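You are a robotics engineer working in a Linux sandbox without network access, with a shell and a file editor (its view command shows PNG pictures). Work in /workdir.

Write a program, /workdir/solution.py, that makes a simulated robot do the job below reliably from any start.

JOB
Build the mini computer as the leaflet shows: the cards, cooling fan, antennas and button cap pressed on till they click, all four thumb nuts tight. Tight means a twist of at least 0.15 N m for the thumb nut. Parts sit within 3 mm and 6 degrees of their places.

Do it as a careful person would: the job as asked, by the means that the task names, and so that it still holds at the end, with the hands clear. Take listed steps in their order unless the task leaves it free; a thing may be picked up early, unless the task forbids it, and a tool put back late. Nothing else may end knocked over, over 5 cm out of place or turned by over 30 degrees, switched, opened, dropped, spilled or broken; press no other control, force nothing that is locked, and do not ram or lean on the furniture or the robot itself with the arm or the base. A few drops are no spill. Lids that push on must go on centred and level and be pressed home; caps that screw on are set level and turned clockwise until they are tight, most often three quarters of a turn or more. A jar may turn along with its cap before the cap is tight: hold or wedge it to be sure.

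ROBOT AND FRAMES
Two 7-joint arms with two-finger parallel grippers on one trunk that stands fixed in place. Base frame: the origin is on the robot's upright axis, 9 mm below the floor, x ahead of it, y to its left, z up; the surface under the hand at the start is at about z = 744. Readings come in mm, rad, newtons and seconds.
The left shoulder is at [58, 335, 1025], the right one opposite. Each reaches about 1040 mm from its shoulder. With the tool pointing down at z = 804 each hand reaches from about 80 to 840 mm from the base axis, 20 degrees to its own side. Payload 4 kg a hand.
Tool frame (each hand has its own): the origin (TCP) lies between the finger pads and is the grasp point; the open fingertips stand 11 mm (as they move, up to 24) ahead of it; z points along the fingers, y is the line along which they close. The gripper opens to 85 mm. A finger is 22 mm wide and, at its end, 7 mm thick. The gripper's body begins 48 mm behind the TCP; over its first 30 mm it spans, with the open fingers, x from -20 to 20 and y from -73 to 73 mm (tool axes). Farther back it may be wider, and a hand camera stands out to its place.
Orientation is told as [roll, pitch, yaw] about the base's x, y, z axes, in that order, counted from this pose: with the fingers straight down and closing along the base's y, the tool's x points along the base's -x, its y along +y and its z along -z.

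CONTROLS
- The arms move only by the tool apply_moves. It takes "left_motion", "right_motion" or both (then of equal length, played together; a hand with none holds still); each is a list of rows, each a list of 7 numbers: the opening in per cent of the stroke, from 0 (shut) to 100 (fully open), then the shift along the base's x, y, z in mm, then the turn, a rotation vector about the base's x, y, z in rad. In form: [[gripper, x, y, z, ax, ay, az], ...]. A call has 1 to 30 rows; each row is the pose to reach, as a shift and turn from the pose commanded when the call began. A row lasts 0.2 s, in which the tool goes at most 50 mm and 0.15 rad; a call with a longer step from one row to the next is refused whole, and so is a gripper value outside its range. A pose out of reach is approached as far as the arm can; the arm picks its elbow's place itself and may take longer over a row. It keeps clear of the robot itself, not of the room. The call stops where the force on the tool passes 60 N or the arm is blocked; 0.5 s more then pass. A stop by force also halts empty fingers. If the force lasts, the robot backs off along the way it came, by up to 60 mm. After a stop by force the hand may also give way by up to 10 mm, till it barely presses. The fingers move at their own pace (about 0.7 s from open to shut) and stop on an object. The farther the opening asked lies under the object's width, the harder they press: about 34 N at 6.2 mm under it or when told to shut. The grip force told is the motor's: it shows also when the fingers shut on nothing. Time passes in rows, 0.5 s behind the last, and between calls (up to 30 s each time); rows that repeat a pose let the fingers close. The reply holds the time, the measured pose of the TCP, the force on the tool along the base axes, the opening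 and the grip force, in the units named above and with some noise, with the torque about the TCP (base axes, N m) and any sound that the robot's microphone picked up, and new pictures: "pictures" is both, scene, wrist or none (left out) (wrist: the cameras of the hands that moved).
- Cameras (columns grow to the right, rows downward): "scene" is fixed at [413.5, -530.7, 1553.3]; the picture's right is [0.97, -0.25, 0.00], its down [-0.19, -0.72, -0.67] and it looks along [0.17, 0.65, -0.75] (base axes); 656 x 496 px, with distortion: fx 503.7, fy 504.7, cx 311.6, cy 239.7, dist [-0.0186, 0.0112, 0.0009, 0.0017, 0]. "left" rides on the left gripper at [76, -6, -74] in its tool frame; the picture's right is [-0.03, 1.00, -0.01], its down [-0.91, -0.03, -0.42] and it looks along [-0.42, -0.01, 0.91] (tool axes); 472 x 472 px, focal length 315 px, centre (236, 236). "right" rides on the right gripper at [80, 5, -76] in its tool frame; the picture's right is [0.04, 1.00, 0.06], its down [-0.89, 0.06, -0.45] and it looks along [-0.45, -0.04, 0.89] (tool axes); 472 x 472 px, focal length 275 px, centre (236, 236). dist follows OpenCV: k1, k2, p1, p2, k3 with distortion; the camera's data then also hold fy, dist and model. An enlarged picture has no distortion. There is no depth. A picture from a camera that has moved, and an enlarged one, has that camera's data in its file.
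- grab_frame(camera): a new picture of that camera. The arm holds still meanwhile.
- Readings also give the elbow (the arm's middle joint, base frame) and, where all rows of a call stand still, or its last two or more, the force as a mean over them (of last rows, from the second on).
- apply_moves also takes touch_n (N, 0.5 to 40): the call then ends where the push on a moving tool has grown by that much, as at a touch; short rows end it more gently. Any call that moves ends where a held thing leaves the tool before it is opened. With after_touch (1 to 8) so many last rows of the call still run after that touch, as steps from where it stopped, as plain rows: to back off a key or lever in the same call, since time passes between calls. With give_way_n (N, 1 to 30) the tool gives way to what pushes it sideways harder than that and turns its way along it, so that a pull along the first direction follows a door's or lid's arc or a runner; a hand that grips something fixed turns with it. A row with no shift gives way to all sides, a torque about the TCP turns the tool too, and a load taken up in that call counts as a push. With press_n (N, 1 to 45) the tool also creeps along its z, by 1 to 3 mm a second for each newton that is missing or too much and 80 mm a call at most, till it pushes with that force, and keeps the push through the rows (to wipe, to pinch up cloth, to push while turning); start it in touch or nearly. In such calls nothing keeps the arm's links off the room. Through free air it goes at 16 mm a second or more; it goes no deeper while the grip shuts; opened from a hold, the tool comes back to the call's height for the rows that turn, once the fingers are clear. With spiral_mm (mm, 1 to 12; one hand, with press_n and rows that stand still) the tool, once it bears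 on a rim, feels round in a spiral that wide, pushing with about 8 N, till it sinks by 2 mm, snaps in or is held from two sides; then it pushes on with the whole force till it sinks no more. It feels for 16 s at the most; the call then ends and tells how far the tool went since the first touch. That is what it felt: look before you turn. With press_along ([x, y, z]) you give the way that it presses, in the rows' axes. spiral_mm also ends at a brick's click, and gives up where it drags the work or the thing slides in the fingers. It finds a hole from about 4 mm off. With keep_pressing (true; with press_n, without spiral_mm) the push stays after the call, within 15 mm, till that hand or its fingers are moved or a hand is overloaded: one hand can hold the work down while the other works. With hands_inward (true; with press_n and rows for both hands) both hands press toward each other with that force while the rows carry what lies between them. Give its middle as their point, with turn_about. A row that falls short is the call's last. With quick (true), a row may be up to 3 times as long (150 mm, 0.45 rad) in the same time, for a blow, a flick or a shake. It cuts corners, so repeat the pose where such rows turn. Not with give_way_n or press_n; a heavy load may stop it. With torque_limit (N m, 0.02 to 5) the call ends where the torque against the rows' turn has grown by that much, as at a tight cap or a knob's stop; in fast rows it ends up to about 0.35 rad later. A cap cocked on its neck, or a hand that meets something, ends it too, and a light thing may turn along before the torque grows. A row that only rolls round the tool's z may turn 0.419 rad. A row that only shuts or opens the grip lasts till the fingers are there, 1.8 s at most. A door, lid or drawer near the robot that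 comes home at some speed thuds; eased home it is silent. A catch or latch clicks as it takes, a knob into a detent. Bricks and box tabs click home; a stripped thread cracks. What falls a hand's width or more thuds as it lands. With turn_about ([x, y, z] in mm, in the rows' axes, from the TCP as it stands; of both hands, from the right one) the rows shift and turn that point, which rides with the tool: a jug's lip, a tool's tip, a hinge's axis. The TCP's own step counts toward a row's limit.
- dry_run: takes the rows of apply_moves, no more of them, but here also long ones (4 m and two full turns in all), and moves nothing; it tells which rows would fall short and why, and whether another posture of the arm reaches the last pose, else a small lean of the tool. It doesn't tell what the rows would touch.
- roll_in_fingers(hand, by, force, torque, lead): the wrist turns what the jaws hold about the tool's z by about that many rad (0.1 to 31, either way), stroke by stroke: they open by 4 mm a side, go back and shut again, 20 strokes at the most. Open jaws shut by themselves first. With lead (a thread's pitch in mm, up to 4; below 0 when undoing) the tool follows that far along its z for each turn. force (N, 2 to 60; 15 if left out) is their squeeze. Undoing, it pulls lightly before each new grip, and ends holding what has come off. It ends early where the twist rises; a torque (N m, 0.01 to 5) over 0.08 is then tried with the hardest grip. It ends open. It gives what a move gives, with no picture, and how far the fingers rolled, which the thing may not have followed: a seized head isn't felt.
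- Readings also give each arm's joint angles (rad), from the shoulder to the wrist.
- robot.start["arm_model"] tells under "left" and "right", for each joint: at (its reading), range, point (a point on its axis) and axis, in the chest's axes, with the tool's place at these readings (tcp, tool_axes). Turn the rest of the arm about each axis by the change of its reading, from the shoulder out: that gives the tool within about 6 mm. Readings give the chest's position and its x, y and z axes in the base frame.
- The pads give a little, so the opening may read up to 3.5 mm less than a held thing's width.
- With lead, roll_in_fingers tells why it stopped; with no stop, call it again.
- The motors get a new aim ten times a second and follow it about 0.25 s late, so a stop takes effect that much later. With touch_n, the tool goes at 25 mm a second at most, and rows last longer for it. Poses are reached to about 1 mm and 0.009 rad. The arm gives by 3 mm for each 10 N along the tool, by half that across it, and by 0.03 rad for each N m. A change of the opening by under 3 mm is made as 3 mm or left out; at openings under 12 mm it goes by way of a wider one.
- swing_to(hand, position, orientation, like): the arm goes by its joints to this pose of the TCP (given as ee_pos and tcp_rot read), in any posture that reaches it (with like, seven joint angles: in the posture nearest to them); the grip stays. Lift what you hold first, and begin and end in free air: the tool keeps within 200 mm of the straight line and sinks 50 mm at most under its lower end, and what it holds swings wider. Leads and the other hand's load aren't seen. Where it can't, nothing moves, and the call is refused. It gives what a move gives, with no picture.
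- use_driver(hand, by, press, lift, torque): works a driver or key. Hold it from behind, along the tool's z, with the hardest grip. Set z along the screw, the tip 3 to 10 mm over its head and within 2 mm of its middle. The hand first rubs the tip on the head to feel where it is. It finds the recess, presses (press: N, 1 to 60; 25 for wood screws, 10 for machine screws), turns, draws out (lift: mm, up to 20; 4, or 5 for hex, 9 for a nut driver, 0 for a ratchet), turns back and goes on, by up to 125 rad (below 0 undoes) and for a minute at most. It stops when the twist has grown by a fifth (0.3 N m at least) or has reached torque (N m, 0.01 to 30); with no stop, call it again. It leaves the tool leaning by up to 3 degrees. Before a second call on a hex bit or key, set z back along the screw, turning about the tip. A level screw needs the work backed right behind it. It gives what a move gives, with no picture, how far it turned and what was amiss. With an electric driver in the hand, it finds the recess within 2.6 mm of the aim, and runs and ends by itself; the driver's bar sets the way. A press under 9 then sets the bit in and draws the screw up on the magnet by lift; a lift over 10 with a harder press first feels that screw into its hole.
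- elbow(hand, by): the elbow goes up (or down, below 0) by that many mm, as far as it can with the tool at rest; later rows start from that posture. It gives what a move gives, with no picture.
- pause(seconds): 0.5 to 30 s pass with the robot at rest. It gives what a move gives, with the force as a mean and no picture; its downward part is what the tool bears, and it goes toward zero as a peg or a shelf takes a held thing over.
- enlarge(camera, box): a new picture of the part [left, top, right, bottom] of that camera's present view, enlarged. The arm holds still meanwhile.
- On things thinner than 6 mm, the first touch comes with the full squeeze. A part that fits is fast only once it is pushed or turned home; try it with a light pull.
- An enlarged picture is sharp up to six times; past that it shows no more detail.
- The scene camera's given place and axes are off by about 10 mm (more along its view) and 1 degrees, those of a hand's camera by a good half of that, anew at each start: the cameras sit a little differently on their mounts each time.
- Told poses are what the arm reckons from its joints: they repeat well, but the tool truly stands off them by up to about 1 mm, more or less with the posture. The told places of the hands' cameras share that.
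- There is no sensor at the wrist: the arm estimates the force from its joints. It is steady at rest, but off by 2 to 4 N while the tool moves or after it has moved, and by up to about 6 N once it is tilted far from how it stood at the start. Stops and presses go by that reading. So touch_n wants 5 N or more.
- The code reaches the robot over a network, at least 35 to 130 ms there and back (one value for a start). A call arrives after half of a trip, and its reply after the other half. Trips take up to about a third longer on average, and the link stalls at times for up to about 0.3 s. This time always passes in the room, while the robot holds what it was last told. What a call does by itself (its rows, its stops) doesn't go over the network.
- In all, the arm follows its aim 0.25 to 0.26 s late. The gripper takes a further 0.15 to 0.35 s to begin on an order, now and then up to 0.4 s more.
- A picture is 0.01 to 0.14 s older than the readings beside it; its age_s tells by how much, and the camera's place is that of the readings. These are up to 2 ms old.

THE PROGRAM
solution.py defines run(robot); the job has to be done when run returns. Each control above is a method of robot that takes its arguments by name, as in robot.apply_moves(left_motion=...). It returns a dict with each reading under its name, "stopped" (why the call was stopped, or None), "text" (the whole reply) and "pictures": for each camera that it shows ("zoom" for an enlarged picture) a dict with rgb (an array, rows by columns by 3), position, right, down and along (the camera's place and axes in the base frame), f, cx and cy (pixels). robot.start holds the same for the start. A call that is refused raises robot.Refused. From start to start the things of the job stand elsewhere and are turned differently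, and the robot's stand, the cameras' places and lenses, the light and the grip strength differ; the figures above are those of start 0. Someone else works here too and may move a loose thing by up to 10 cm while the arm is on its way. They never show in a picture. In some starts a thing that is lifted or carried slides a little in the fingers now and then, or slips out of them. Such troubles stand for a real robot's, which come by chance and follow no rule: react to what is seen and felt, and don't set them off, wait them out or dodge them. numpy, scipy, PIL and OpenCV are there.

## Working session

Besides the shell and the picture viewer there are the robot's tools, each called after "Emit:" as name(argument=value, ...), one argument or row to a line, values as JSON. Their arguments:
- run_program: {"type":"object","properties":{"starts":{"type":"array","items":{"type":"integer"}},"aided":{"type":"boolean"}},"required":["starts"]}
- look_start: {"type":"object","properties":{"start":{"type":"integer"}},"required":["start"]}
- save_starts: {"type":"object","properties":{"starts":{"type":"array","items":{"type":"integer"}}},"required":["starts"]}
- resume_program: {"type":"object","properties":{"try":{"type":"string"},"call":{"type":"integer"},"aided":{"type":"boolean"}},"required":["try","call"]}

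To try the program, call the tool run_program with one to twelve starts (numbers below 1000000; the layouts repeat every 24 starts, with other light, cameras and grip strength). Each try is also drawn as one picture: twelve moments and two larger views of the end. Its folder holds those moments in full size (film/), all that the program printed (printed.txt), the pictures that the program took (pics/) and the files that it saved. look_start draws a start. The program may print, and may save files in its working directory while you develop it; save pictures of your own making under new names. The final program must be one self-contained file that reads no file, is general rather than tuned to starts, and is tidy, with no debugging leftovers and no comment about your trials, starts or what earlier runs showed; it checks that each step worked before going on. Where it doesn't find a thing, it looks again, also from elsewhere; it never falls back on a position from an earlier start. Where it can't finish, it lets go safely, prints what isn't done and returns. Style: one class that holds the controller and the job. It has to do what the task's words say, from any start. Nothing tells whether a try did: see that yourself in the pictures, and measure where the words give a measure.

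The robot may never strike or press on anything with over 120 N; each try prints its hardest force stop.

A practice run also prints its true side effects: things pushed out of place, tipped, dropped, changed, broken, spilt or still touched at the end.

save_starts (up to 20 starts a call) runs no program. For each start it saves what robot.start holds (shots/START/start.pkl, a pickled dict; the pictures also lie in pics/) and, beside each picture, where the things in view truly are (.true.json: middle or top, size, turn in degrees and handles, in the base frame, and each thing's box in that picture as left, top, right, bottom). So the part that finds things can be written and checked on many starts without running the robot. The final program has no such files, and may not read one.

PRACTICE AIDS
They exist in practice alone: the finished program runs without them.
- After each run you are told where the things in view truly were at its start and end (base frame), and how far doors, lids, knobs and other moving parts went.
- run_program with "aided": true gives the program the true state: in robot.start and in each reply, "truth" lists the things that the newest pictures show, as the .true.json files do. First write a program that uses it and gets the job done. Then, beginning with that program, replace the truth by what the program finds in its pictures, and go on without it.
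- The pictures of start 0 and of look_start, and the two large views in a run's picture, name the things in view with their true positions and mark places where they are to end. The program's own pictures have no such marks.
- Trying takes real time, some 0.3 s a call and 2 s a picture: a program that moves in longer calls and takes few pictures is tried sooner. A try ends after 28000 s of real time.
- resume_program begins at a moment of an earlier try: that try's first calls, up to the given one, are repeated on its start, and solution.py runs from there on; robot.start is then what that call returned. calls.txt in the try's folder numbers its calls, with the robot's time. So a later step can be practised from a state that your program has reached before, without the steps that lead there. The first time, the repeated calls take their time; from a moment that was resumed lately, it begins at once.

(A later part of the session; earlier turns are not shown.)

Emit:
run_program(
  starts=[600,602,604,606,608,610,613,615,617,619,621,623],
)

```text
start 600: the program ran to its end; ended at 2032 s after 624 calls; force stops 0; side effects: none; picture: runs/039_start600/film.png
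truly, at the start (base frame, mm): base plate middle [429.0, 185.0, 784.0], turned -151.0 degrees; main board middle [664.0, 364.0, 754.0], turned -76.0 degrees; processor middle [683.0, -127.0, 762.0], turned 105.0 degrees; heat sink middle [591.0, 548.0, 757.0], turned -105.0 degrees; top plate middle [440.0, 385.0, 753.0], turned 13.0 degrees; spacer middle [668.0, -169.0, 775.0], turned -129.0 degrees; spacer middle [535.0, 23.0, 767.0], turned 59.0 degrees; spacer middle [643.0, 151.0, 767.0], turned 85.0 degrees; spacer middle [438.0, 33.0, 767.0], turned -153.0 degrees; memory stick middle [735.0, 52.0, 767.0], turned -82.0 degrees; memory stick middle [740.0, 16.0, 767.0], turned -82.0 degrees; storage card middle [745.0, -21.0, 767.0], turned -82.0 degrees; network card middle [665.0, 6.0, 767.0], turned 98.0 degrees; cooling fan middle [567.0, 640.0, 750.0], turned -114.0 degrees; thumb nut middle [547.0, -122.0, 750.0], turned 27.0 degrees; thumb nut middle [462.0, -3.0, 750.0], turned 106.0 degrees
truly, at the end (base frame, mm): base plate middle [426.0, 189.0, 784.0], turned -157.0 degrees; main board middle [426.0, 189.0, 772.0], turned 23.0 degrees; top plate middle [427.0, 190.0, 819.0], turned 23.0 degrees; spacer middle [517.0, 164.0, 786.0], turned -137.0 degrees; spacer middle [470.0, 272.0, 786.0], turned -161.0 degrees; network card middle [435.0, 137.0, 779.0], turned -157.0 degrees; thumb nut middle [382.0, 106.0, 818.0], turned 19.0 degrees; thumb nut middle [470.0, 272.0, 818.0], turned 21.0 degrees; thumb nut middle [517.0, 164.0, 819.0], turned 168.0 degrees; thumb nut middle [335.0, 213.0, 818.0], turned 85.0 degrees; antenna middle [436.0, 254.0, 852.0], turned -98.0 degrees; button cap middle [475.0, 178.0, 819.0], turned 50.0 degrees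; purple plug middle [511.0, -491.0, 750.0], turned 1.0 degrees; purple patch lead middle [541.0, -559.0, 747.0]; purple plug middle [576.0, -469.0, 750.0], turned -13.0 degrees
The computer is built.

start 602: the program ran to its end; ended at 1913 s after 666 calls; force stops 0; side effects: none; picture: runs/039_start602/film.png
truly, at the start (base frame, mm): base plate middle [543.0, -14.0, 773.0], turned 90.0 degrees; main board middle [720.0, 214.0, 744.0], turned -95.0 degrees; processor middle [640.0, -353.0, 752.0], turned -115.0 degrees; heat sink middle [686.0, 354.0, 747.0], turned -44.0 degrees; top plate middle [432.0, 225.0, 744.0], turned 90.0 degrees; spacer middle [734.0, -493.0, 757.0], turned 166.0 degrees; spacer middle [840.0, -384.0, 757.0], turned -69.0 degrees; spacer middle [672.0, -1.0, 757.0], turned -115.0 degrees; spacer middle [503.0, -145.0, 757.0], turned -2.0 degrees; memory stick middle [757.0, -227.0, 757.0], turned -109.0 degrees; memory stick middle [746.0, -259.0, 757.0], turned 71.0 degrees; storage card middle [734.0, -294.0, 757.0], turned -109.0 degrees; network card middle [676.0, -236.0, 757.0], turned -109.0 degrees; cooling fan middle [735.0, -38.0, 741.0], turned 133.0 degrees; thumb nut middle [901.0, 265.0, 741.0], turned 83.0 degrees; thumb nut middle [690.0, -72.0, 741.0], turned 66.0 degrees
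truly, at the end (base frame, mm): base plate middle [539.0, -17.0, 773.0], turned 85.0 degrees; main board middle [539.0, -17.0, 761.0], turned -95.0 degrees; top plate middle [540.0, -16.0, 807.0], turned -95.0 degrees; spacer middle [477.0, -82.0, 776.0], turned -43.0 degrees; spacer middle [490.0, 58.0, 776.0], turned -119.0 degrees; spacer middle [590.0, -92.0, 776.0], turned -5.0 degrees; memory stick middle [534.0, -75.0, 769.0], turned -95.0 degrees; network card middle [491.0, -2.0, 769.0], turned -95.0 degrees; thumb nut middle [477.0, -82.0, 806.0], turned 107.0 degrees; thumb nut middle [602.0, 49.0, 806.0], turned 122.0 degrees; thumb nut middle [489.0, 58.0, 806.0], turned -87.0 degrees; thumb nut middle [589.0, -92.0, 806.0], turned -69.0 degrees; antenna middle [590.0, -54.0, 839.0], turned 78.0 degrees; antenna middle [596.0, 12.0, 839.0], turned -110.0 degrees; button cap middle [508.0, -52.0, 807.0], turned 176.0 degrees; purple patch lead middle [443.0, -667.0, 738.0]
Setback: the fingers missed the heat sink.
Setback: the heat sink isn't where it was.
Setback: stopped in row 5 (right hand): the held thing left the tool; the commanded pose is now the measured one.
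The computer is built.

start 604: the program ran to its end; ended at 2270 s after 707 calls; force stops 0; side effects: none; picture: runs/039_start604/film.png
truly, at the start (base frame, mm): base plate middle [573.0, 159.0, 770.0], turned 178.0 degrees; main board middle [815.0, 324.0, 739.0], turned 86.0 degrees; processor middle [631.0, -238.0, 748.0], turned 129.0 degrees; heat sink middle [581.0, 353.0, 742.0], turned 80.0 degrees; top plate middle [370.0, 260.0, 739.0], turned -78.0 degrees; spacer middle [491.0, -24.0, 753.0], turned -148.0 degrees; spacer middle [669.0, -387.0, 753.0], turned -37.0 degrees; spacer middle [456.0, -162.0, 753.0], turned -143.0 degrees; spacer middle [899.0, -259.0, 753.0], turned 15.0 degrees; memory stick middle [656.0, -49.0, 753.0], turned -74.0 degrees; memory stick middle [666.0, -85.0, 753.0], turned -74.0 degrees; storage card middle [677.0, -121.0, 753.0], turned -74.0 degrees; network card middle [591.0, -106.0, 753.0], turned -74.0 degrees; cooling fan middle [735.0, 525.0, 735.0], turned 22.0 degrees; thumb nut middle [503.0, 12.0, 735.0], turned -3.0 degrees; thumb nut middle [732.0, 35.0, 735.0], turned 90.0 degrees
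truly, at the end (base frame, mm): base plate middle [598.0, 189.0, 770.0], turned 174.0 degrees; main board middle [598.0, 188.0, 758.0], turned -6.0 degrees; top plate middle [599.0, 189.0, 805.0], turned -6.0 degrees; thumb nut middle [678.0, 240.0, 805.0], turned -75.0 degrees; thumb nut middle [666.0, 122.0, 805.0], turned 78.0 degrees; thumb nut middle [518.0, 137.0, 805.0], turned -163.0 degrees; thumb nut middle [530.0, 255.0, 805.0], turned 62.0 degrees; antenna middle [640.0, 242.0, 839.0], turned 81.0 degrees; antenna middle [569.0, 249.0, 839.0], turned 155.0 degrees; button cap middle [636.0, 155.0, 805.0], turned -74.0 degrees; purple patch lead middle [403.0, -591.0, 733.0]; purple plug middle [469.0, -534.0, 736.0], turned -67.0 degrees; purple plug middle [490.0, -614.0, 736.0], turned -92.0 degrees; yellow patch lead middle [610.0, -613.0, 733.0]; yellow plug middle [648.0, -547.0, 736.0], turned -59.0 degrees
Setback: the antenna doesn't go into its seat.
Setback: the antenna doesn't go into its seat.
Setback: the antenna doesn't go into its seat.
Setback: the antenna doesn't go into its seat.
The computer is built.

start 606: the program ran to its end; ended at 2093 s after 634 calls; force stops 0; side effects: none; picture: runs/039_start606/film.png
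truly, at the start (base frame, mm): base plate middle [649.0, 14.0, 768.0], turned -83.0 degrees; main board middle [639.0, 404.0, 738.0], turned 86.0 degrees; processor middle [708.0, -329.0, 746.0], turned 94.0 degrees; heat sink middle [947.0, 349.0, 741.0], turned -70.0 degrees; top plate middle [482.0, 177.0, 737.0], turned -174.0 degrees; spacer middle [864.0, 78.0, 751.0], turned 122.0 degrees; spacer middle [551.0, -203.0, 751.0], turned -84.0 degrees; spacer middle [555.0, -320.0, 751.0], turned 133.0 degrees; spacer middle [691.0, -246.0, 758.0], turned 54.0 degrees; memory stick middle [727.0, -155.0, 751.0], turned -73.0 degrees; memory stick middle [738.0, -190.0, 751.0], turned -73.0 degrees; storage card middle [748.0, -224.0, 751.0], turned -73.0 degrees; network card middle [666.0, -211.0, 751.0], turned -73.0 degrees; cooling fan middle [506.0, 13.0, 734.0], turned -99.0 degrees; thumb nut middle [589.0, -244.0, 734.0], turned 117.0 degrees; thumb nut middle [442.0, -185.0, 734.0], turned -57.0 degrees
truly, at the end (base frame, mm): base plate middle [619.0, -32.0, 768.0], turned -84.0 degrees; main board middle [619.0, -32.0, 755.0], turned 97.0 degrees; top plate middle [620.0, -32.0, 801.0], turned 96.0 degrees; spacer middle [570.0, -111.0, 770.0], turned -80.0 degrees; spacer middle [684.0, -98.0, 770.0], turned 60.0 degrees; storage card middle [626.0, -94.0, 763.0], turned -83.0 degrees; thumb nut middle [684.0, -97.0, 801.0], turned -94.0 degrees; thumb nut middle [554.0, 33.0, 801.0], turned 104.0 degrees; thumb nut middle [570.0, -110.0, 801.0], turned -57.0 degrees; thumb nut middle [668.0, 46.0, 801.0], turned 95.0 degrees; antenna middle [562.0, -4.0, 834.0], turned 141.0 degrees; antenna middle [569.0, -72.0, 834.0], turned -35.0 degrees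; button cap middle [645.0, 10.0, 801.0], turned -129.0 degrees; purple patch lead middle [523.0, -619.0, 731.0]
The computer is built.

start 608: the program ran to its end; ended at 2125 s after 738 calls; force stops 0; side effects: none; picture: runs/039_start608/film.png
truly, at the start (base frame, mm): base plate middle [694.0, 4.0, 769.0], turned 163.0 degrees; main board middle [896.0, 322.0, 741.0], turned 97.0 degrees; processor middle [689.0, -296.0, 749.0], turned -91.0 degrees; heat sink middle [715.0, 413.0, 744.0], turned -125.0 degrees; top plate middle [701.0, 239.0, 741.0], turned 73.0 degrees; spacer middle [886.0, -288.0, 753.0], turned 13.0 degrees; spacer middle [705.0, -234.0, 761.0], turned 115.0 degrees; spacer middle [463.0, -279.0, 753.0], turned 174.0 degrees; spacer middle [630.0, -297.0, 753.0], turned -29.0 degrees; memory stick middle [752.0, -139.0, 754.0], turned -90.0 degrees; memory stick middle [752.0, -172.0, 754.0], turned 90.0 degrees; storage card middle [753.0, -208.0, 754.0], turned -90.0 degrees; network card middle [681.0, -173.0, 754.0], turned -90.0 degrees; cooling fan middle [910.0, -355.0, 737.0], turned -67.0 degrees; thumb nut middle [577.0, -155.0, 737.0], turned 159.0 degrees; thumb nut middle [544.0, 275.0, 737.0], turned -8.0 degrees
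truly, at the end (base frame, mm): base plate middle [631.0, 2.0, 769.0], turned 86.0 degrees; main board middle [631.0, 2.0, 758.0], turned 86.0 degrees; top plate middle [632.0, 2.0, 802.0], turned 85.0 degrees; spacer middle [691.0, 66.0, 772.0], turned 57.0 degrees; spacer middle [681.0, -70.0, 772.0], turned 111.0 degrees; thumb nut middle [680.0, -70.0, 801.0], turned -15.0 degrees; thumb nut middle [582.0, 75.0, 801.0], turned 162.0 degrees; thumb nut middle [572.0, -62.0, 801.0], turned 137.0 degrees; thumb nut middle [691.0, 66.0, 801.0], turned -128.0 degrees; antenna middle [583.0, 39.0, 833.0], turned -12.0 degrees; antenna middle [577.0, -26.0, 833.0], turned -63.0 degrees; button cap middle [662.0, 37.0, 802.0], turned -67.0 degrees; purple patch lead middle [495.0, -663.0, 735.0]
Setback: stopped in row 5 (left hand): the held thing left the tool; the commanded pose is now the measured one.
Setback: stopped in row 7 (left hand): the held thing left the tool; the commanded pose is now the measured one.
Setback: stopped in row 9 (left hand): the held thing left the tool; the commanded pose is now the measured one.
Setback: stopped in row 4 (left hand): the held thing left the tool; the commanded pose is now the measured one.
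The computer is built.

start 610: the program ran to its end; ended at 2211 s after 675 calls; force stops 0; side effects: none; picture: runs/039_start610/film.png
truly, at the start (base frame, mm): base plate middle [613.0, -71.0, 777.0], turned 18.0 degrees; main board middle [401.0, 46.0, 748.0], turned -42.0 degrees; processor middle [598.0, -358.0, 756.0], turned -112.0 degrees; heat sink middle [719.0, 273.0, 751.0], turned 150.0 degrees; top plate middle [860.0, 208.0, 747.0], turned -82.0 degrees; spacer middle [779.0, -429.0, 760.0], turned 155.0 degrees; spacer middle [591.0, -296.0, 768.0], turned -93.0 degrees; spacer middle [772.0, -132.0, 760.0], turned -29.0 degrees; spacer middle [531.0, -405.0, 760.0], turned -26.0 degrees; memory stick middle [698.0, -215.0, 761.0], turned -102.0 degrees; memory stick middle [691.0, -250.0, 761.0], turned -102.0 degrees; storage card middle [684.0, -285.0, 761.0], turned -102.0 degrees; network card middle [618.0, -235.0, 761.0], turned -102.0 degrees; cooling fan middle [674.0, 171.0, 744.0], turned -95.0 degrees; thumb nut middle [475.0, 341.0, 744.0], turned -153.0 degrees; thumb nut middle [805.0, -164.0, 744.0], turned -168.0 degrees
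truly, at the end (base frame, mm): base plate middle [620.0, -80.0, 777.0], turned 14.0 degrees; main board middle [620.0, -80.0, 765.0], turned 14.0 degrees; heat sink middle [609.0, -83.0, 775.0], turned -166.0 degrees; top plate middle [621.0, -81.0, 811.0], turned 14.0 degrees; spacer middle [565.0, -153.0, 779.0], turned 162.0 degrees; spacer middle [537.0, -43.0, 779.0], turned -108.0 degrees; spacer middle [703.0, -118.0, 779.0], turned -45.0 degrees; spacer middle [675.0, -8.0, 779.0], turned -12.0 degrees; memory stick middle [677.0, -66.0, 772.0], turned 14.0 degrees; storage card middle [561.0, -95.0, 772.0], turned -166.0 degrees; network card middle [621.0, -130.0, 772.0], turned -166.0 degrees; thumb nut middle [675.0, -8.0, 810.0], turned -52.0 degrees; thumb nut middle [537.0, -43.0, 810.0], turned -133.0 degrees; thumb nut middle [565.0, -153.0, 810.0], turned -52.0 degrees; antenna middle [640.0, -20.0, 843.0], turned -47.0 degrees; antenna middle [575.0, -37.0, 843.0], turned -82.0 degrees
Setback: the fingers missed the main board.
Setback: the main board isn't where it was.
The computer is built.

start 613: the program ran to its end; ended at 1899 s after 643 calls; force stops 1, the hardest at 60 N; side effects: none; picture: runs/039_start613/film.png
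truly, at the start (base frame, mm): base plate middle [581.0, -137.0, 766.0], turned 153.0 degrees; main board middle [875.0, 35.0, 738.0], turned -81.0 degrees; processor middle [652.0, -498.0, 746.0], turned 54.0 degrees; heat sink middle [673.0, 274.0, 741.0], turned -76.0 degrees; top plate middle [611.0, 73.0, 738.0], turned 167.0 degrees; spacer middle [599.0, -333.0, 750.0], turned -174.0 degrees; spacer middle [680.0, -411.0, 758.0], turned -80.0 degrees; spacer middle [779.0, -272.0, 750.0], turned -140.0 degrees; spacer middle [777.0, -171.0, 750.0], turned -99.0 degrees; memory stick middle [738.0, -350.0, 751.0], turned -98.0 degrees; memory stick middle [734.0, -383.0, 751.0], turned 82.0 degrees; storage card middle [729.0, -418.0, 751.0], turned -98.0 degrees; network card middle [663.0, -374.0, 751.0], turned -98.0 degrees; cooling fan middle [483.0, -526.0, 734.0], turned -14.0 degrees; thumb nut middle [519.0, 278.0, 734.0], turned -134.0 degrees; thumb nut middle [648.0, -600.0, 734.0], turned -126.0 degrees
truly, at the end (base frame, mm): base plate middle [582.0, -138.0, 766.0], turned 153.0 degrees; main board middle [581.0, -139.0, 755.0], turned -27.0 degrees; top plate middle [583.0, -138.0, 799.0], turned -27.0 degrees; thumb nut middle [668.0, -121.0, 798.0], turned -10.0 degrees; thumb nut middle [618.0, -218.0, 798.0], turned -111.0 degrees; antenna middle [635.0, -107.0, 830.0], turned -165.0 degrees; button cap middle [603.0, -180.0, 799.0], turned 86.0 degrees; purple patch lead middle [406.0, -771.0, 732.0]
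Setback: the thumb nut doesn't get tight.
The computer is built.

start 615: the program ran to its end; ended at 171 s after 146 calls; force stops 0; side effects: none; picture: runs/039_start615/film.png
truly, at the start (base frame, mm): base plate middle [533.0, -148.0, 781.0], turned -21.0 degrees; main board middle [834.0, 131.0, 752.0], turned 75.0 degrees; processor middle [579.0, -451.0, 760.0], turned 75.0 degrees; heat sink middle [515.0, 348.0, 755.0], turned -46.0 degrees; top plate middle [540.0, 99.0, 751.0], turned 12.0 degrees; spacer middle [772.0, -236.0, 764.0], turned 151.0 degrees; spacer middle [701.0, -135.0, 764.0], turned 173.0 degrees; spacer middle [763.0, -600.0, 764.0], turned -24.0 degrees; spacer middle [452.0, -308.0, 764.0], turned 134.0 degrees; memory stick middle [691.0, -306.0, 765.0], turned -104.0 degrees; memory stick middle [682.0, -341.0, 765.0], turned -104.0 degrees; storage card middle [674.0, -376.0, 765.0], turned -104.0 degrees; network card middle [609.0, -323.0, 765.0], turned -104.0 degrees; cooling fan middle [694.0, -616.0, 748.0], turned -131.0 degrees; thumb nut middle [758.0, 20.0, 748.0], turned -75.0 degrees; thumb nut middle [441.0, -362.0, 748.0], turned -23.0 degrees
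truly, at the end (base frame, mm): base plate middle [533.0, -148.0, 781.0], turned -21.0 degrees; main board middle [834.0, 131.0, 752.0], turned 75.0 degrees; processor middle [579.0, -451.0, 760.0], turned 75.0 degrees; heat sink middle [515.0, 348.0, 755.0], turned -46.0 degrees; top plate middle [540.0, 99.0, 751.0], turned 12.0 degrees; spacer middle [772.0, -236.0, 764.0], turned 151.0 degrees; spacer middle [701.0, -135.0, 764.0], turned 173.0 degrees; spacer middle [763.0, -600.0, 764.0], turned -24.0 degrees; spacer middle [452.0, -308.0, 764.0], turned 134.0 degrees; memory stick middle [691.0, -306.0, 765.0], turned -104.0 degrees; memory stick middle [682.0, -341.0, 765.0], turned -104.0 degrees; storage card middle [674.0, -376.0, 765.0], turned -104.0 degrees; network card middle [609.0, -323.0, 765.0], turned -104.0 degrees; cooling fan middle [694.0, -616.0, 748.0], turned -131.0 degrees; thumb nut middle [758.0, 20.0, 748.0], turned -75.0 degrees; thumb nut middle [441.0, -362.0, 748.0], turned -23.0 degrees
Setback: there is no clear way for the hand.
Setback: there is no clear way for the hand.
Setback: there is no clear way for the hand.
Setback: there is no clear way for the hand.
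Setback: there is no clear way for the hand.
Setback: there is no clear way for the hand.
Setback: there is no clear way for the hand.
Setback: there is no clear way for the hand.
Setback: there is no clear way for the hand.
Setback: there is no clear way for the hand.
Setback: there is no clear way for the hand.
Setback: there is no clear way for the hand.
Stopped: 12 attempts have failed.
Not done: main board, processor, memory stick, memory stick, network card, storage card, heat sink, cooling fan, spacer, spacer, spacer, spacer, top plate, thumb nut, thumb nut, thumb nut, thumb nut, button cap, antenna, antenna.
Setback: there is no clear way for the hand.
Setback: there is no clear way for the hand.
Setback: there is no clear way for the hand.
Setback: there is no clear way for the hand.
Setback: there is no clear way for the hand.
Setback: there is no clear way for the hand.
Setback: there is no clear way for the hand.
Setback: there is no clear way for the hand.
Setback: there is no clear way for the hand.
Setback: there is no clear way for the hand.
Setback: there is no clear way for the hand.
Setback: there is no clear way for the hand.
The hands stay where they are.

start 617: the program ran to its end; ended at 1980 s after 692 calls; force stops 0; side effects: none; picture: runs/039_start617/film.png
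truly, at the start (base frame, mm): base plate middle [651.0, -1.0, 769.0], turned -165.0 degrees; main board middle [514.0, 171.0, 740.0], turned 7.0 degrees; processor middle [664.0, -319.0, 748.0], turned -97.0 degrees; heat sink middle [667.0, 162.0, 743.0], turned -92.0 degrees; top plate middle [898.0, 227.0, 740.0], turned -161.0 degrees; spacer middle [608.0, -319.0, 753.0], turned 94.0 degrees; spacer middle [638.0, -101.0, 753.0], turned -27.0 degrees; spacer middle [595.0, -366.0, 753.0], turned -85.0 degrees; spacer middle [720.0, -116.0, 753.0], turned -71.0 degrees; memory stick middle [776.0, -182.0, 753.0], turned -104.0 degrees; memory stick middle [767.0, -216.0, 753.0], turned -104.0 degrees; storage card middle [759.0, -251.0, 753.0], turned -104.0 degrees; network card middle [695.0, -198.0, 753.0], turned -104.0 degrees; cooling fan middle [535.0, -92.0, 736.0], turned -169.0 degrees; thumb nut middle [445.0, -219.0, 736.0], turned -73.0 degrees; thumb nut middle [729.0, 301.0, 736.0], turned 45.0 degrees
truly, at the end (base frame, mm): base plate middle [589.0, 12.0, 769.0], turned 170.0 degrees; main board middle [588.0, 12.0, 757.0], turned -10.0 degrees; top plate middle [589.0, 11.0, 803.0], turned -10.0 degrees; spacer middle [649.0, -56.0, 772.0], turned -80.0 degrees; thumb nut middle [528.0, 80.0, 802.0], turned -68.0 degrees; thumb nut middle [649.0, -56.0, 802.0], turned 56.0 degrees; thumb nut middle [509.0, -32.0, 802.0], turned 10.0 degrees; thumb nut middle [669.0, 56.0, 802.0], turned 129.0 degrees; antenna middle [631.0, 59.0, 835.0], turned -154.0 degrees; antenna middle [565.0, 70.0, 835.0], turned 64.0 degrees; button cap middle [622.0, -24.0, 803.0], turned 96.0 degrees; purple patch lead middle [525.0, -707.0, 734.0]
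Setback: stopped in row 7 (left hand): the held thing left the tool; the commanded pose is now the measured one.
Setback: the fingers missed the thumb nut.
Setback: the thumb nut isn't where it was.
The computer is built.

start 619: the program ran to its end; ended at 1935 s after 618 calls; force stops 0; side effects: none; picture: runs/039_start619/film.png
truly, at the start (base frame, mm): base plate middle [432.0, 51.0, 774.0], turned -49.0 degrees; main board middle [772.0, 332.0, 744.0], turned -89.0 degrees; processor middle [587.0, -241.0, 752.0], turned 86.0 degrees; heat sink middle [596.0, 110.0, 747.0], turned -91.0 degrees; top plate middle [480.0, 386.0, 744.0], turned -153.0 degrees; spacer middle [593.0, 238.0, 757.0], turned -108.0 degrees; spacer middle [583.0, -170.0, 764.0], turned -51.0 degrees; spacer middle [765.0, -135.0, 757.0], turned -82.0 degrees; spacer middle [827.0, -260.0, 757.0], turned 148.0 degrees; memory stick middle [667.0, -87.0, 757.0], turned -93.0 degrees; memory stick middle [665.0, -122.0, 757.0], turned -93.0 degrees; storage card middle [663.0, -158.0, 757.0], turned -93.0 degrees; network card middle [591.0, -118.0, 757.0], turned -93.0 degrees; cooling fan middle [877.0, 392.0, 740.0], turned -86.0 degrees; thumb nut middle [643.0, 186.0, 740.0], turned 71.0 degrees; thumb nut middle [360.0, -151.0, 740.0], turned -45.0 degrees
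truly, at the end (base frame, mm): base plate middle [431.0, 52.0, 774.0], turned -51.0 degrees; main board middle [431.0, 52.0, 761.0], turned -51.0 degrees; top plate middle [432.0, 52.0, 807.0], turned -51.0 degrees; spacer middle [520.0, 33.0, 776.0], turned -99.0 degrees; spacer middle [432.0, -39.0, 776.0], turned 158.0 degrees; thumb nut middle [431.0, 143.0, 806.0], turned -73.0 degrees; thumb nut middle [520.0, 33.0, 807.0], turned 19.0 degrees; thumb nut middle [432.0, -39.0, 806.0], turned -55.0 degrees; thumb nut middle [343.0, 72.0, 806.0], turned -37.0 degrees; antenna middle [495.0, 60.0, 839.0], turned -70.0 degrees; antenna middle [453.0, 112.0, 839.0], turned -6.0 degrees; button cap middle [434.0, 4.0, 807.0], turned -63.0 degrees; purple patch lead middle [419.0, -623.0, 738.0]; purple plug middle [470.0, -563.0, 741.0], turned -57.0 degrees; purple plug middle [493.0, -583.0, 741.0], turned -49.0 degrees
The computer is built.

start 621: the program ran to its end; ended at 2170 s after 803 calls; force stops 0; side effects: none; picture: runs/039_start621/film.png
truly, at the start (base frame, mm): base plate middle [702.0, -68.0, 779.0], turned -25.0 degrees; main board middle [778.0, 105.0, 750.0], turned -39.0 degrees; processor middle [636.0, -370.0, 758.0], turned 62.0 degrees; heat sink middle [522.0, 343.0, 753.0], turned -62.0 degrees; top plate middle [489.0, 183.0, 750.0], turned 82.0 degrees; spacer middle [576.0, -212.0, 763.0], turned -63.0 degrees; spacer middle [626.0, -228.0, 763.0], turned -141.0 degrees; spacer middle [829.0, -61.0, 763.0], turned 69.0 degrees; spacer middle [515.0, -184.0, 763.0], turned -132.0 degrees; memory stick middle [767.0, -249.0, 763.0], turned -113.0 degrees; memory stick middle [754.0, -282.0, 763.0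], turned -113.0 degrees; storage card middle [740.0, -314.0, 763.0], turned -113.0 degrees; network card middle [686.0, -253.0, 763.0], turned -113.0 degrees; cooling fan middle [515.0, -340.0, 747.0], turned 98.0 degrees; thumb nut middle [419.0, -335.0, 747.0], turned 126.0 degrees; thumb nut middle [930.0, 311.0, 747.0], turned 134.0 degrees
truly, at the end (base frame, mm): base plate middle [607.0, -66.0, 779.0], turned -52.0 degrees; main board middle [606.0, -66.0, 767.0], turned -52.0 degrees; top plate middle [608.0, -66.0, 812.0], turned -52.0 degrees; spacer middle [520.0, -45.0, 782.0], turned -131.0 degrees; thumb nut middle [520.0, -45.0, 812.0], turned -49.0 degrees; thumb nut middle [607.0, -155.0, 812.0], turned -62.0 degrees; thumb nut middle [694.0, -86.0, 812.0], turned 43.0 degrees; thumb nut middle [607.0, 24.0, 812.0], turned -165.0 degrees; antenna middle [670.0, -59.0, 844.0], turned -26.0 degrees; button cap middle [609.0, -113.0, 812.0], turned -65.0 degrees; purple patch lead middle [330.0, -678.0, 744.0]; purple plug middle [417.0, -671.0, 747.0], turned -100.0 degrees; purple plug middle [390.0, -745.0, 747.0], turned -125.0 degrees
Setback: the base plate has slipped out.
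Setback: the base plate has slipped out.
Setback: the base plate has slipped out.
Setback: the base plate has slipped out.
Setback: the base plate has slipped out.
Setback: the base plate has slipped out.
Setback: the base plate has slipped out.
Setback: the top plate isn't where it was.
The computer is built.

start 623: the program ran to its end; ended at 2148 s after 712 calls; force stops 0; side effects: none; picture: runs/039_start623/film.png
truly, at the start (base frame, mm): base plate middle [671.0, 28.0, 782.0], turned -96.0 degrees; main board middle [975.0, 233.0, 753.0], turned 170.0 degrees; processor middle [628.0, -326.0, 761.0], turned 84.0 degrees; heat sink middle [505.0, 145.0, 756.0], turned -110.0 degrees; top plate middle [497.0, 384.0, 753.0], turned -142.0 degrees; spacer middle [434.0, -315.0, 766.0], turned -173.0 degrees; spacer middle [418.0, -352.0, 766.0], turned -107.0 degrees; spacer middle [522.0, 10.0, 766.0], turned -70.0 degrees; spacer middle [551.0, -46.0, 766.0], turned -119.0 degrees; memory stick middle [740.0, -193.0, 766.0], turned -105.0 degrees; memory stick middle [731.0, -227.0, 766.0], turned -105.0 degrees; storage card middle [721.0, -260.0, 766.0], turned -105.0 degrees; network card middle [661.0, -207.0, 766.0], turned -105.0 degrees; cooling fan middle [536.0, -118.0, 750.0], turned 167.0 degrees; thumb nut middle [841.0, -7.0, 750.0], turned 161.0 degrees; thumb nut middle [513.0, -243.0, 750.0], turned -17.0 degrees
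truly, at the end (base frame, mm): base plate middle [593.0, 33.0, 782.0], turned -103.0 degrees; main board middle [592.0, 33.0, 770.0], turned 77.0 degrees; top plate middle [592.0, 33.0, 815.0], turned 77.0 degrees; spacer middle [663.0, 89.0, 784.0], turned 122.0 degrees; spacer middle [523.0, -22.0, 784.0], turned -121.0 degrees; storage card middle [578.0, -26.0, 778.0], turned -103.0 degrees; thumb nut middle [662.0, 89.0, 814.0], turned 106.0 degrees; thumb nut middle [554.0, 114.0, 814.0], turned -96.0 degrees; thumb nut middle [523.0, -22.0, 814.0], turned -47.0 degrees; antenna middle [549.0, 77.0, 847.0], turned 47.0 degrees; antenna middle [534.0, 13.0, 847.0], turned 118.0 degrees; button cap middle [628.0, 63.0, 815.0], turned -34.0 degrees; purple plug middle [383.0, -686.0, 751.0], turned -49.0 degrees; purple patch lead middle [342.0, -760.0, 747.0]
Setback: stopped in row 9 (right hand): the held thing left the tool; the commanded pose is now the measured one.
Setback: the fingers missed the spacer.
Setback: the spacer isn't where it was.
The computer is built.
```

```bash
cd /workdir; ls runs | tail -14; cat runs/039_start615/printed.txt | head -30 | cut -c1-200; head -150 runs/039_start615/calls.txt | cut -c1-160 | awk 'NR<=40 || NR>=135'; ls runs/039_start615/pics | wc -l
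```

```text
038_start492
038_start494
039_start600
039_start602
039_start604
039_start606
039_start608
039_start610
039_start613
039_start615
039_start617
039_start619
039_start621
039_start623
Setback: there is no clear way for the hand.
Setback: there is no clear way for the hand.
Setback: there is no clear way for the hand.
Setback: there is no clear way for the hand.
Setback: there is no clear way for the hand.
Setback: there is no clear way for the hand.
Setback: there is no clear way for the hand.
Setback: there is no clear way for the hand.
Setback: there is no clear way for the hand.
Setback: there is no clear way for the hand.
Setback: there is no clear way for the hand.
Setback: there is no clear way for the hand.
Stopped: 12 attempts have failed.
Not done: main board, processor, memory stick, memory stick, network card, storage card, heat sink, cooling fan, spacer, spacer, spacer, spacer, top plate, thumb nut, thumb nut, thumb nut, thumb nut, 
Setback: there is no clear way for the hand.
Setback: there is no clear way for the hand.
Setback: there is no clear way for the hand.
Setback: there is no clear way for the hand.
Setback: there is no clear way for the hand.
Setback: there is no clear way for the hand.
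Setback: there is no clear way for the hand.
Setback: there is no clear way for the hand.
Setback: there is no clear way for the hand.
Setback: there is no clear way for the hand.
Setback: there is no clear way for the hand.
Setback: there is no clear way for the hand.
The hands stay where they are.
1 5.4 s apply_moves
2 6.8 s apply_moves
3 8.9 s elbow
4 10.0 s elbow
5 11.2 s elbow
6 12.3 s elbow
7 13.4 s elbow
8 14.5 s elbow
9 15.5 s elbow
10 16.6 s elbow
11 17.7 s elbow
12 18.8 s elbow
13 20.0 s elbow
14 21.1 s elbow
15 22.1 s elbow
16 23.2 s elbow
17 24.3 s elbow
18 25.4 s elbow
19 26.5 s elbow
20 27.6 s elbow
21 28.7 s elbow
22 29.8 s elbow
23 30.9 s elbow
24 32.0 s elbow
25 33.1 s elbow
26 34.3 s elbow
27 35.3 s elbow
28 36.4 s elbow
29 37.5 s elbow
30 38.7 s elbow
31 39.9 s elbow
32 41.0 s elbow
33 42.0 s elbow
34 43.1 s elbow
35 44.2 s elbow
36 45.4 s elbow
37 46.5 s elbow
38 47.6 s elbow
39 48.6 s elbow
40 49.7 s elbow
135 157.7 s elbow
136 158.9 s elbow
137 160.1 s elbow
138 161.3 s elbow
139 162.5 s elbow
140 163.7 s elbow
141 164.7 s elbow
142 165.9 s elbow
143 167.1 s elbow
144 168.2 s elbow
145 169.4 s elbow
146 170.6 s elbow
6
```

```bash
cd /workdir; cat src/e_control.py
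```

```text
# ---------------------------------------------------------------- the controller and the job

class ComputerBuilder:
    """Holds the robot, what is known of the table, and the steps of the leaflet.

    A step that goes wrong raises RuntimeError; the job then tidies up and tries that step again."""

    def __init__(self, robot):
        self.robot = robot
        self.reading = robot.start
        self.arm = {hand: arm_model(robot.start, hand) for hand in HANDS}
        self.shoulder, self.mount, self.focal = {}, {}, {}
        for hand in HANDS:
            picture = robot.start["pictures"][hand]
            self.shoulder[hand] = self.arm[hand].points[1]
            self.mount[hand] = inv(self.tool(hand)) @ self.told_place(picture)
            self.focal[hand] = picture["f"]
        self.side = robot.start["pictures"]["left"]["rgb"].shape[0]
        self.correction = {hand: np.eye(4) for hand in HANDS}  # from the told camera frame to the true one
        self.opening = {hand: WIDE_OPEN for hand in HANDS}
        self.held = {hand: None for hand in HANDS}  # each hand's grasp: the part, its pose in the hand, its width
        self.helping = None  # the hand that stays by the work while the other one moves
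        self.things = []  # all that stands in the room, without what the hands hold
        self.rest = {"left": tool_pose((400, 330, 1040), PI), "right": tool_pose((350, -560, 1040), PI - 0.5)}
        self.table = None
        self.table_z, self.scale = 736.0, 0.97
        self.lost = []  # parts that aren't where they were last seen
        self.clicks = 0
        self.attempt = 0  # how often the present step has gone wrong
        self.pushing = {hand: False for hand in HANDS}

    # ------------------------------------------------------------ moving

    def call(self, control, **arguments):
        try:
            reply = getattr(self.robot, control)(**arguments)
        except self.robot.Refused as refusal:
            raise RuntimeError(f"{control} was refused: {refusal}") from refusal
        if "left_ee_pos" in reply:
            self.reading = reply
        sounds = " ".join(line for line in reply["text"].split("\n") if line.startswith("heard"))
        self.clicks += "snap" in sounds
        if "pop" in sounds:  # a push fit has come apart: those within the hands' reach have to be checked again
            for part in self.things:
                if part.fixed and part.seat.fixing == "click" and middle(part)[2] > self.topmost_plate().pose[2, 3]:
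                    part.fixed = False
        self.trace(control, arguments, reply)  #DEV
        return reply

    def tool(self, hand):
        axes = Rotation.from_euler("xyz", self.reading[hand + "_tcp_rot"]).as_matrix()
        return frame(self.reading[hand + "_ee_pos"], axes @ FINGERS_DOWN)

    def width(self, hand):
        return self.reading[hand + "_grip_width"]

    def way(self, hand, goals, pace):
        """Poses that lead from the tool through the goals, turning the way round that the wrist allows."""
        here, poses = self.tool(hand), []
        yaw, lean = yaw_and_lean(here)
        about = posture(self.shoulder[hand], here).azimuth + PI - HANDS[hand] * self.reading[hand + "_joint angles"][6]
        yaw = about + wrap(yaw - about)
        for goal in goals:
            goal_yaw, goal_lean = yaw_and_lean(goal)
            stand = posture(self.shoulder[hand], goal)
            about = yaw if norm(goal - here) < 60 and abs(wrap(goal_yaw - yaw)) < 0.3 else stand.azimuth + PI - stand.roll
            goal_yaw = about + wrap(goal_yaw - about)
            count = int(np.ceil(max(norm(goal[:3, 3] - here[:3, 3]) / pace, 0.5,
                                    np.hypot(goal_yaw - yaw, 1.3 * norm(goal_lean - lean)) / min(0.13, pace / 200))))
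            for t in np.arange(1, count + 1) / count:
                pose = tool_pose(here[:3, 3] + t * (goal - here)[:3, 3], yaw + t * (goal_yaw - yaw),
                                 lean + t * (goal_lean - lean))
                poses.append(pulled_in(self.shoulder[hand], pose, STRETCH + 3))
            here, yaw, lean = goal, goal_yaw, goal_lean
        return poses

    def follow(self, hand, poses, **options):
        """Runs through the poses.  Returns why the robot stopped early, or None."""
        if "press_n" not in options:
            self.ease(hand)
        origin = self.tool(hand)
        for first in range(0, len(poses), 24):
            rows = [[float(np.clip(self.opening[hand] / WIDE_OPEN * 100, 0, 100)),
                     *(pose - origin)[:3, 3].tolist(), *turn_of(pose @ inv(origin)).tolist()]
                    for pose in poses[first:first + 24]]
            stopped = self.call("apply_moves", **{hand + "_motion": rows}, **options)["stopped"]
            if stopped:
                return stopped
            origin = poses[first + len(rows) - 1]
        return None

    def press(self, hand, force, poses=None, **options):
        stopped = self.follow(hand, poses or [self.tool(hand)] * 7, press_n=force, press_along=[0, 0, -1], **options)
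        self.pushing[hand] = min(force, norm(self.reading[hand + "_force"])) > 4
        return stopped

    def ease(self, hand):
        """Ends a press, after which the arm would go on aiming far under the surface."""
        if self.pushing[hand]:
            self.press(hand, 3, give_way_n=1.5)

    def move(self, hand, *goals, pace=45.0):
        stopped = self.follow(hand, self.way(hand, [goal for goal in goals for _ in range(2)] + [goals[-1]] * 2, pace))
        if stopped:
            raise RuntimeError(stopped)

    def feel(self, hand, goal, pace=2.0, along=-Z):
        """Goes to a pose on the line that leads to it along a direction; tells whether the tool met something."""
        length = (goal - self.tool(hand))[:3, 3] @ along
        line = [moved(goal, -rest * along) for rest in np.linspace(length, 0, 2 + int(abs(length) / pace))]
        touched = bool(self.follow(hand, self.way(hand, line[:1], 8)[:-1] + line, touch_n=7))
        if not touched and not self.is_at(hand, goal, 8):
            raise RuntimeError("the arm falls short")
        return touched

    def is_at(self, hand, goal, within=5):
        return norm((self.tool(hand) - goal)[:3, 3]) < within and norm(turn_of(self.tool(hand) @ inv(goal))) < 0.05

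    def grip(self, hand, opening):
        if abs(opening - self.opening[hand]) > 0.5:
            self.ease(hand)
            self.opening[hand] = opening
            self.follow(hand, [self.tool(hand)] * 2)

    def is_holding(self, grasp):
        """Whether the fingers press on something of the grasp's width."""
        return (max(grasp.width - 4, grasp.width / 2.5) < self.width(grasp.hand) < grasp.width + 3.5
                and self.reading[grasp.hand + "_finger_force"] > 5)

    def carried(self, hand, tool):
        """What the hand holds, as it lies when the tool is at that pose."""
        return posed(self.held[hand].part, tool @ self.held[hand].in_hand)

    def balls(self, hand):
        load = part_balls(self.carried(hand, np.eye(4))) if self.held[hand] else np.empty((0, 4))
        return np.r_[hand_balls(self.width(hand)), load]

    def arm_balls(self, hand, tool, balls):
        """Balls that ride on the tool, and more that fill the forearm, in the base frame."""
        arm = posture(self.shoulder[hand], tool)
        return np.r_[placed_balls(tool, balls), np.linspace((*arm.wrist, 50), (*arm.elbow, 50), 6)]

    def room(self, hand, tool, balls, without=None):
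        """The gap between balls that ride on the tool and the table, the things on it and the other hand."""
        balls, other, things = placed_balls(tool, balls), OTHER[hand], self.beside(without)
        gap = (balls[:, 2] - balls[:, 3]).min() - self.table_z
        if self.helping == other:
            gap = min(gap, gap_between(balls, self.arm_balls(other, self.tool(other), self.balls(other))))
        else:
            things.append(thing("parked hand", frame(self.rest[other][:3, 3]), 1.0))
        return min(gap, clearance(balls, things))

    def reaches(self, hand, tool, swing=1.1):
        arm = posture(self.shoulder[hand], tool)
        return (330 < arm.stretch < STRETCH + 0.1 and 0.25 < arm.bend < 1.96 and abs(arm.roll) < 2.4 and arm.swing < swing
                and all(norm((arm.wrist - shoulder)[:2]) > 190 for shoulder in self.shoulder.values()))

    def is_contorted(self, hand):
        """Whether the shoulder or the wrist has turned over, as it can in passing its straight position."""
        angles = self.reading[hand + "_joint angles"]
        return max(abs(angles[2]), abs(angles[4])) > 2.0

    def park(self, hand):
        if norm((self.tool(hand) - self.rest[hand])[:3, 3]) > 30:
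            self.glide(hand, self.rest[hand])
        if self.is_contorted(hand):
            self.call("swing_to", hand=hand, position=list(self.reading[hand + "_ee_pos"]),
                      orientation=list(self.reading[hand + "_tcp_rot"]), like=EASY_POSTURE)
            self.log("SWUNG", self.reading[hand + "_joint angles"])  #DEV

    def travel(self, hand, goal):
        """Goes to a pose, once the other hand is out of the way."""
        if self.helping != OTHER[hand]:
            self.park(OTHER[hand])
        if self.is_contorted(hand):
            self.park(hand)
        self.glide(hand, goal)

    def endurance(self, hand, poses):
        """How many of the poses the arm follows within its limits, with its wrist bent and its elbow off the walls."""
        arm = self.arm[hand]
        angles, elbows = rehearse(arm, np.array(self.reading[hand + "_joint angles"]), poses)
        margins = np.c_[(arm.limits - 0.03 - abs(angles))[:, 3:],
                        [clearance(np.array([(*elbow, 120)]), self.all("walls")) / 300 for elbow in elbows]]
        if not self.is_contorted(hand):
            margins = np.c_[margins, angles[:, 5] - 0.1, 2.0 - abs(angles[:, [2, 4]])]
        return (margins[1:] > np.minimum(margins[0], 0) - 0.01).all(1).cumprod().sum()

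    def route(self, hand, goal, in_one_go=True):
        """The corners of the lowest way to a pose that is clear, or None."""
        here, shoulder, balls = self.tool(hand), self.shoulder[hand], self.balls(hand)
        ends = [(pose[:2, 3], self.room(hand, pose, balls) - 1) for pose in (here, goal)]
        best = (-np.inf, None)
        for height, by_hub in ((0, 0), (130, 0), (160, 0), (190, 0), (270, 0), (190, 1), (300, 1)):
            up, over = (pulled_in(shoulder, moved(pose, max(0, self.table_z + height - pose[2, 3]) * Z))
                        for pose in (here, goal))
            goals = [up, *[tool_pose((520, 170 * HANDS[hand], self.table_z + height), PI)] * by_hub, over, goal]
            goals = [pose for pose, last in zip(goals, [here, *goals]) if norm(pose - last) > 0.01] or [goal]
            poses = self.way(hand, goals, 16)
            gaps = np.array([self.room(hand, pose, balls) for pose in poses])
            wanted = np.array([min(25, *(gap + norm(pose[:2, 3] - end) / 4 for end, gap in ends)) for pose in poses])
            if (gaps >= np.minimum(wanted, 3)).all() and min(gaps - wanted) > best[0] + 1 \
                    and self.endurance(hand, poses) >= (len(poses) if in_one_go else 5):
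                best = (min(gaps - wanted), goals)
            if best[0] >= 0:
                break
        if best[0] < -8: self.log("tight way", best[0])  #DEV
        return best[1]

    def glide(self, hand, goal):
        """Goes to a pose by a clear way; in stages, with the elbow raised after each, if the arm needs that."""
        for stage in range(6):
            if route := self.route(hand, goal):
                break
            if route := stage and self.route(hand, goal, in_one_go=False):
                poses = self.way(hand, route, 16)
                self.log("stage", self.endurance(hand, poses), len(poses))  #DEV
                if stopped := self.follow(hand, poses[:2 * self.endurance(hand, poses) // 3]):
                    raise RuntimeError(stopped)
            self.call("elbow", hand=hand, by=150)
        else:
            raise RuntimeError("there is no clear way for the hand")
        self.move(hand, *route, pace=24 if self.held[hand] else 45)
        if norm(self.reading[hand + "_elbow"] - posture(self.shoulder[hand], self.tool(hand)).elbow) > 90:
            self.call("elbow", hand=hand, by=150)
        if not self.is_at(hand, goal):
            self.log("short of goal", (self.tool(hand) - goal)[:3, 3], turn_of(self.tool(hand) @ inv(goal)))  #DEV
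            self.move(hand, goal)
        if not self.is_at(hand, goal):
            raise RuntimeError("the arm falls short")

    # ------------------------------------------------------------ taking pictures

    @staticmethod
    def told_place(picture):
        axes = np.column_stack([picture["right"], picture["down"], picture["along"]])
        return frame(picture["position"], Rotation.from_matrix(axes).as_matrix())

    def picture(self, hand, point=None, half=0.0):
        """A picture from a hand's camera; with a point, enlarged to show `half` mm on each side of it."""
        box = None
        if point is not None:
            local = at(inv(self.tool(hand) @ self.mount[hand] @ self.correction[hand]), point)
            span = int(max(self.side / 12, half * self.focal[hand] / max(local[2], 1)))
            if span < 0.48 * self.side:
                centre = np.clip(self.side / 2 + self.focal[hand] * local[:2] / local[2], span, self.side - span)
                box = [int(c) + s for s in (-span, span) for c in centre]
        picture = (self.call("enlarge", camera=hand, box=box)["pictures"]["zoom"] if box
                   else self.call("grab_frame", camera=hand)["pictures"][hand])
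        told, tool = self.told_place(picture), self.tool(hand)
        view = Record(hand=hand, rgb=np.ascontiguousarray(picture["rgb"], np.uint8), f=picture["f"],
                      centre=np.array([picture["cx"], picture["cy"]]), told=told, pose=told @ self.correction[hand],
                      tool=tool, blockers=[fingers(tool, self.width(hand))], cache={})
        if self.held[hand] and point is None:
            view.blockers.append(self.carried(hand, tool))
        if self.helping == OTHER[hand]:
            view.blockers.append(fingers(self.tool(self.helping), self.width(self.helping)))
        self.keep(view)  #DEV
        return view

    def imagined(self, hand, tool):
        """The picture's geometry if the tool were at that pose."""
        return Record(rgb=np.empty((self.side, self.side, 0)), f=self.focal[hand], centre=np.full(2, self.side / 2),
                      pose=tool @ self.mount[hand] @ self.correction[hand], blockers=[fingers(tool, self.width(hand))])

    def aimed(self, hand, point, eye, yaw):
        """The tool pose at which the camera looks at a point from the eye, or from as near to it as the arm gets."""
        camera, shoulder = self.mount[hand] @ self.correction[hand], self.shoulder[hand]
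        upright = tool_pose(eye, heading(point - shoulder) + PI + yaw)
        sight = upright[:3, :3] @ camera[:3, :3] @ unit(np.array([0, -0.15, 1]))
        for _ in range(12):
            tool = moved(upright, twist=turn_between(sight, point - eye))
            tool[:3, 3] = eye - tool[:3, :3] @ camera[:3, 3]
            tool = pulled_in(shoulder, tool, 690)
            eye = at(tool, camera[:3, 3])
        return tool
```

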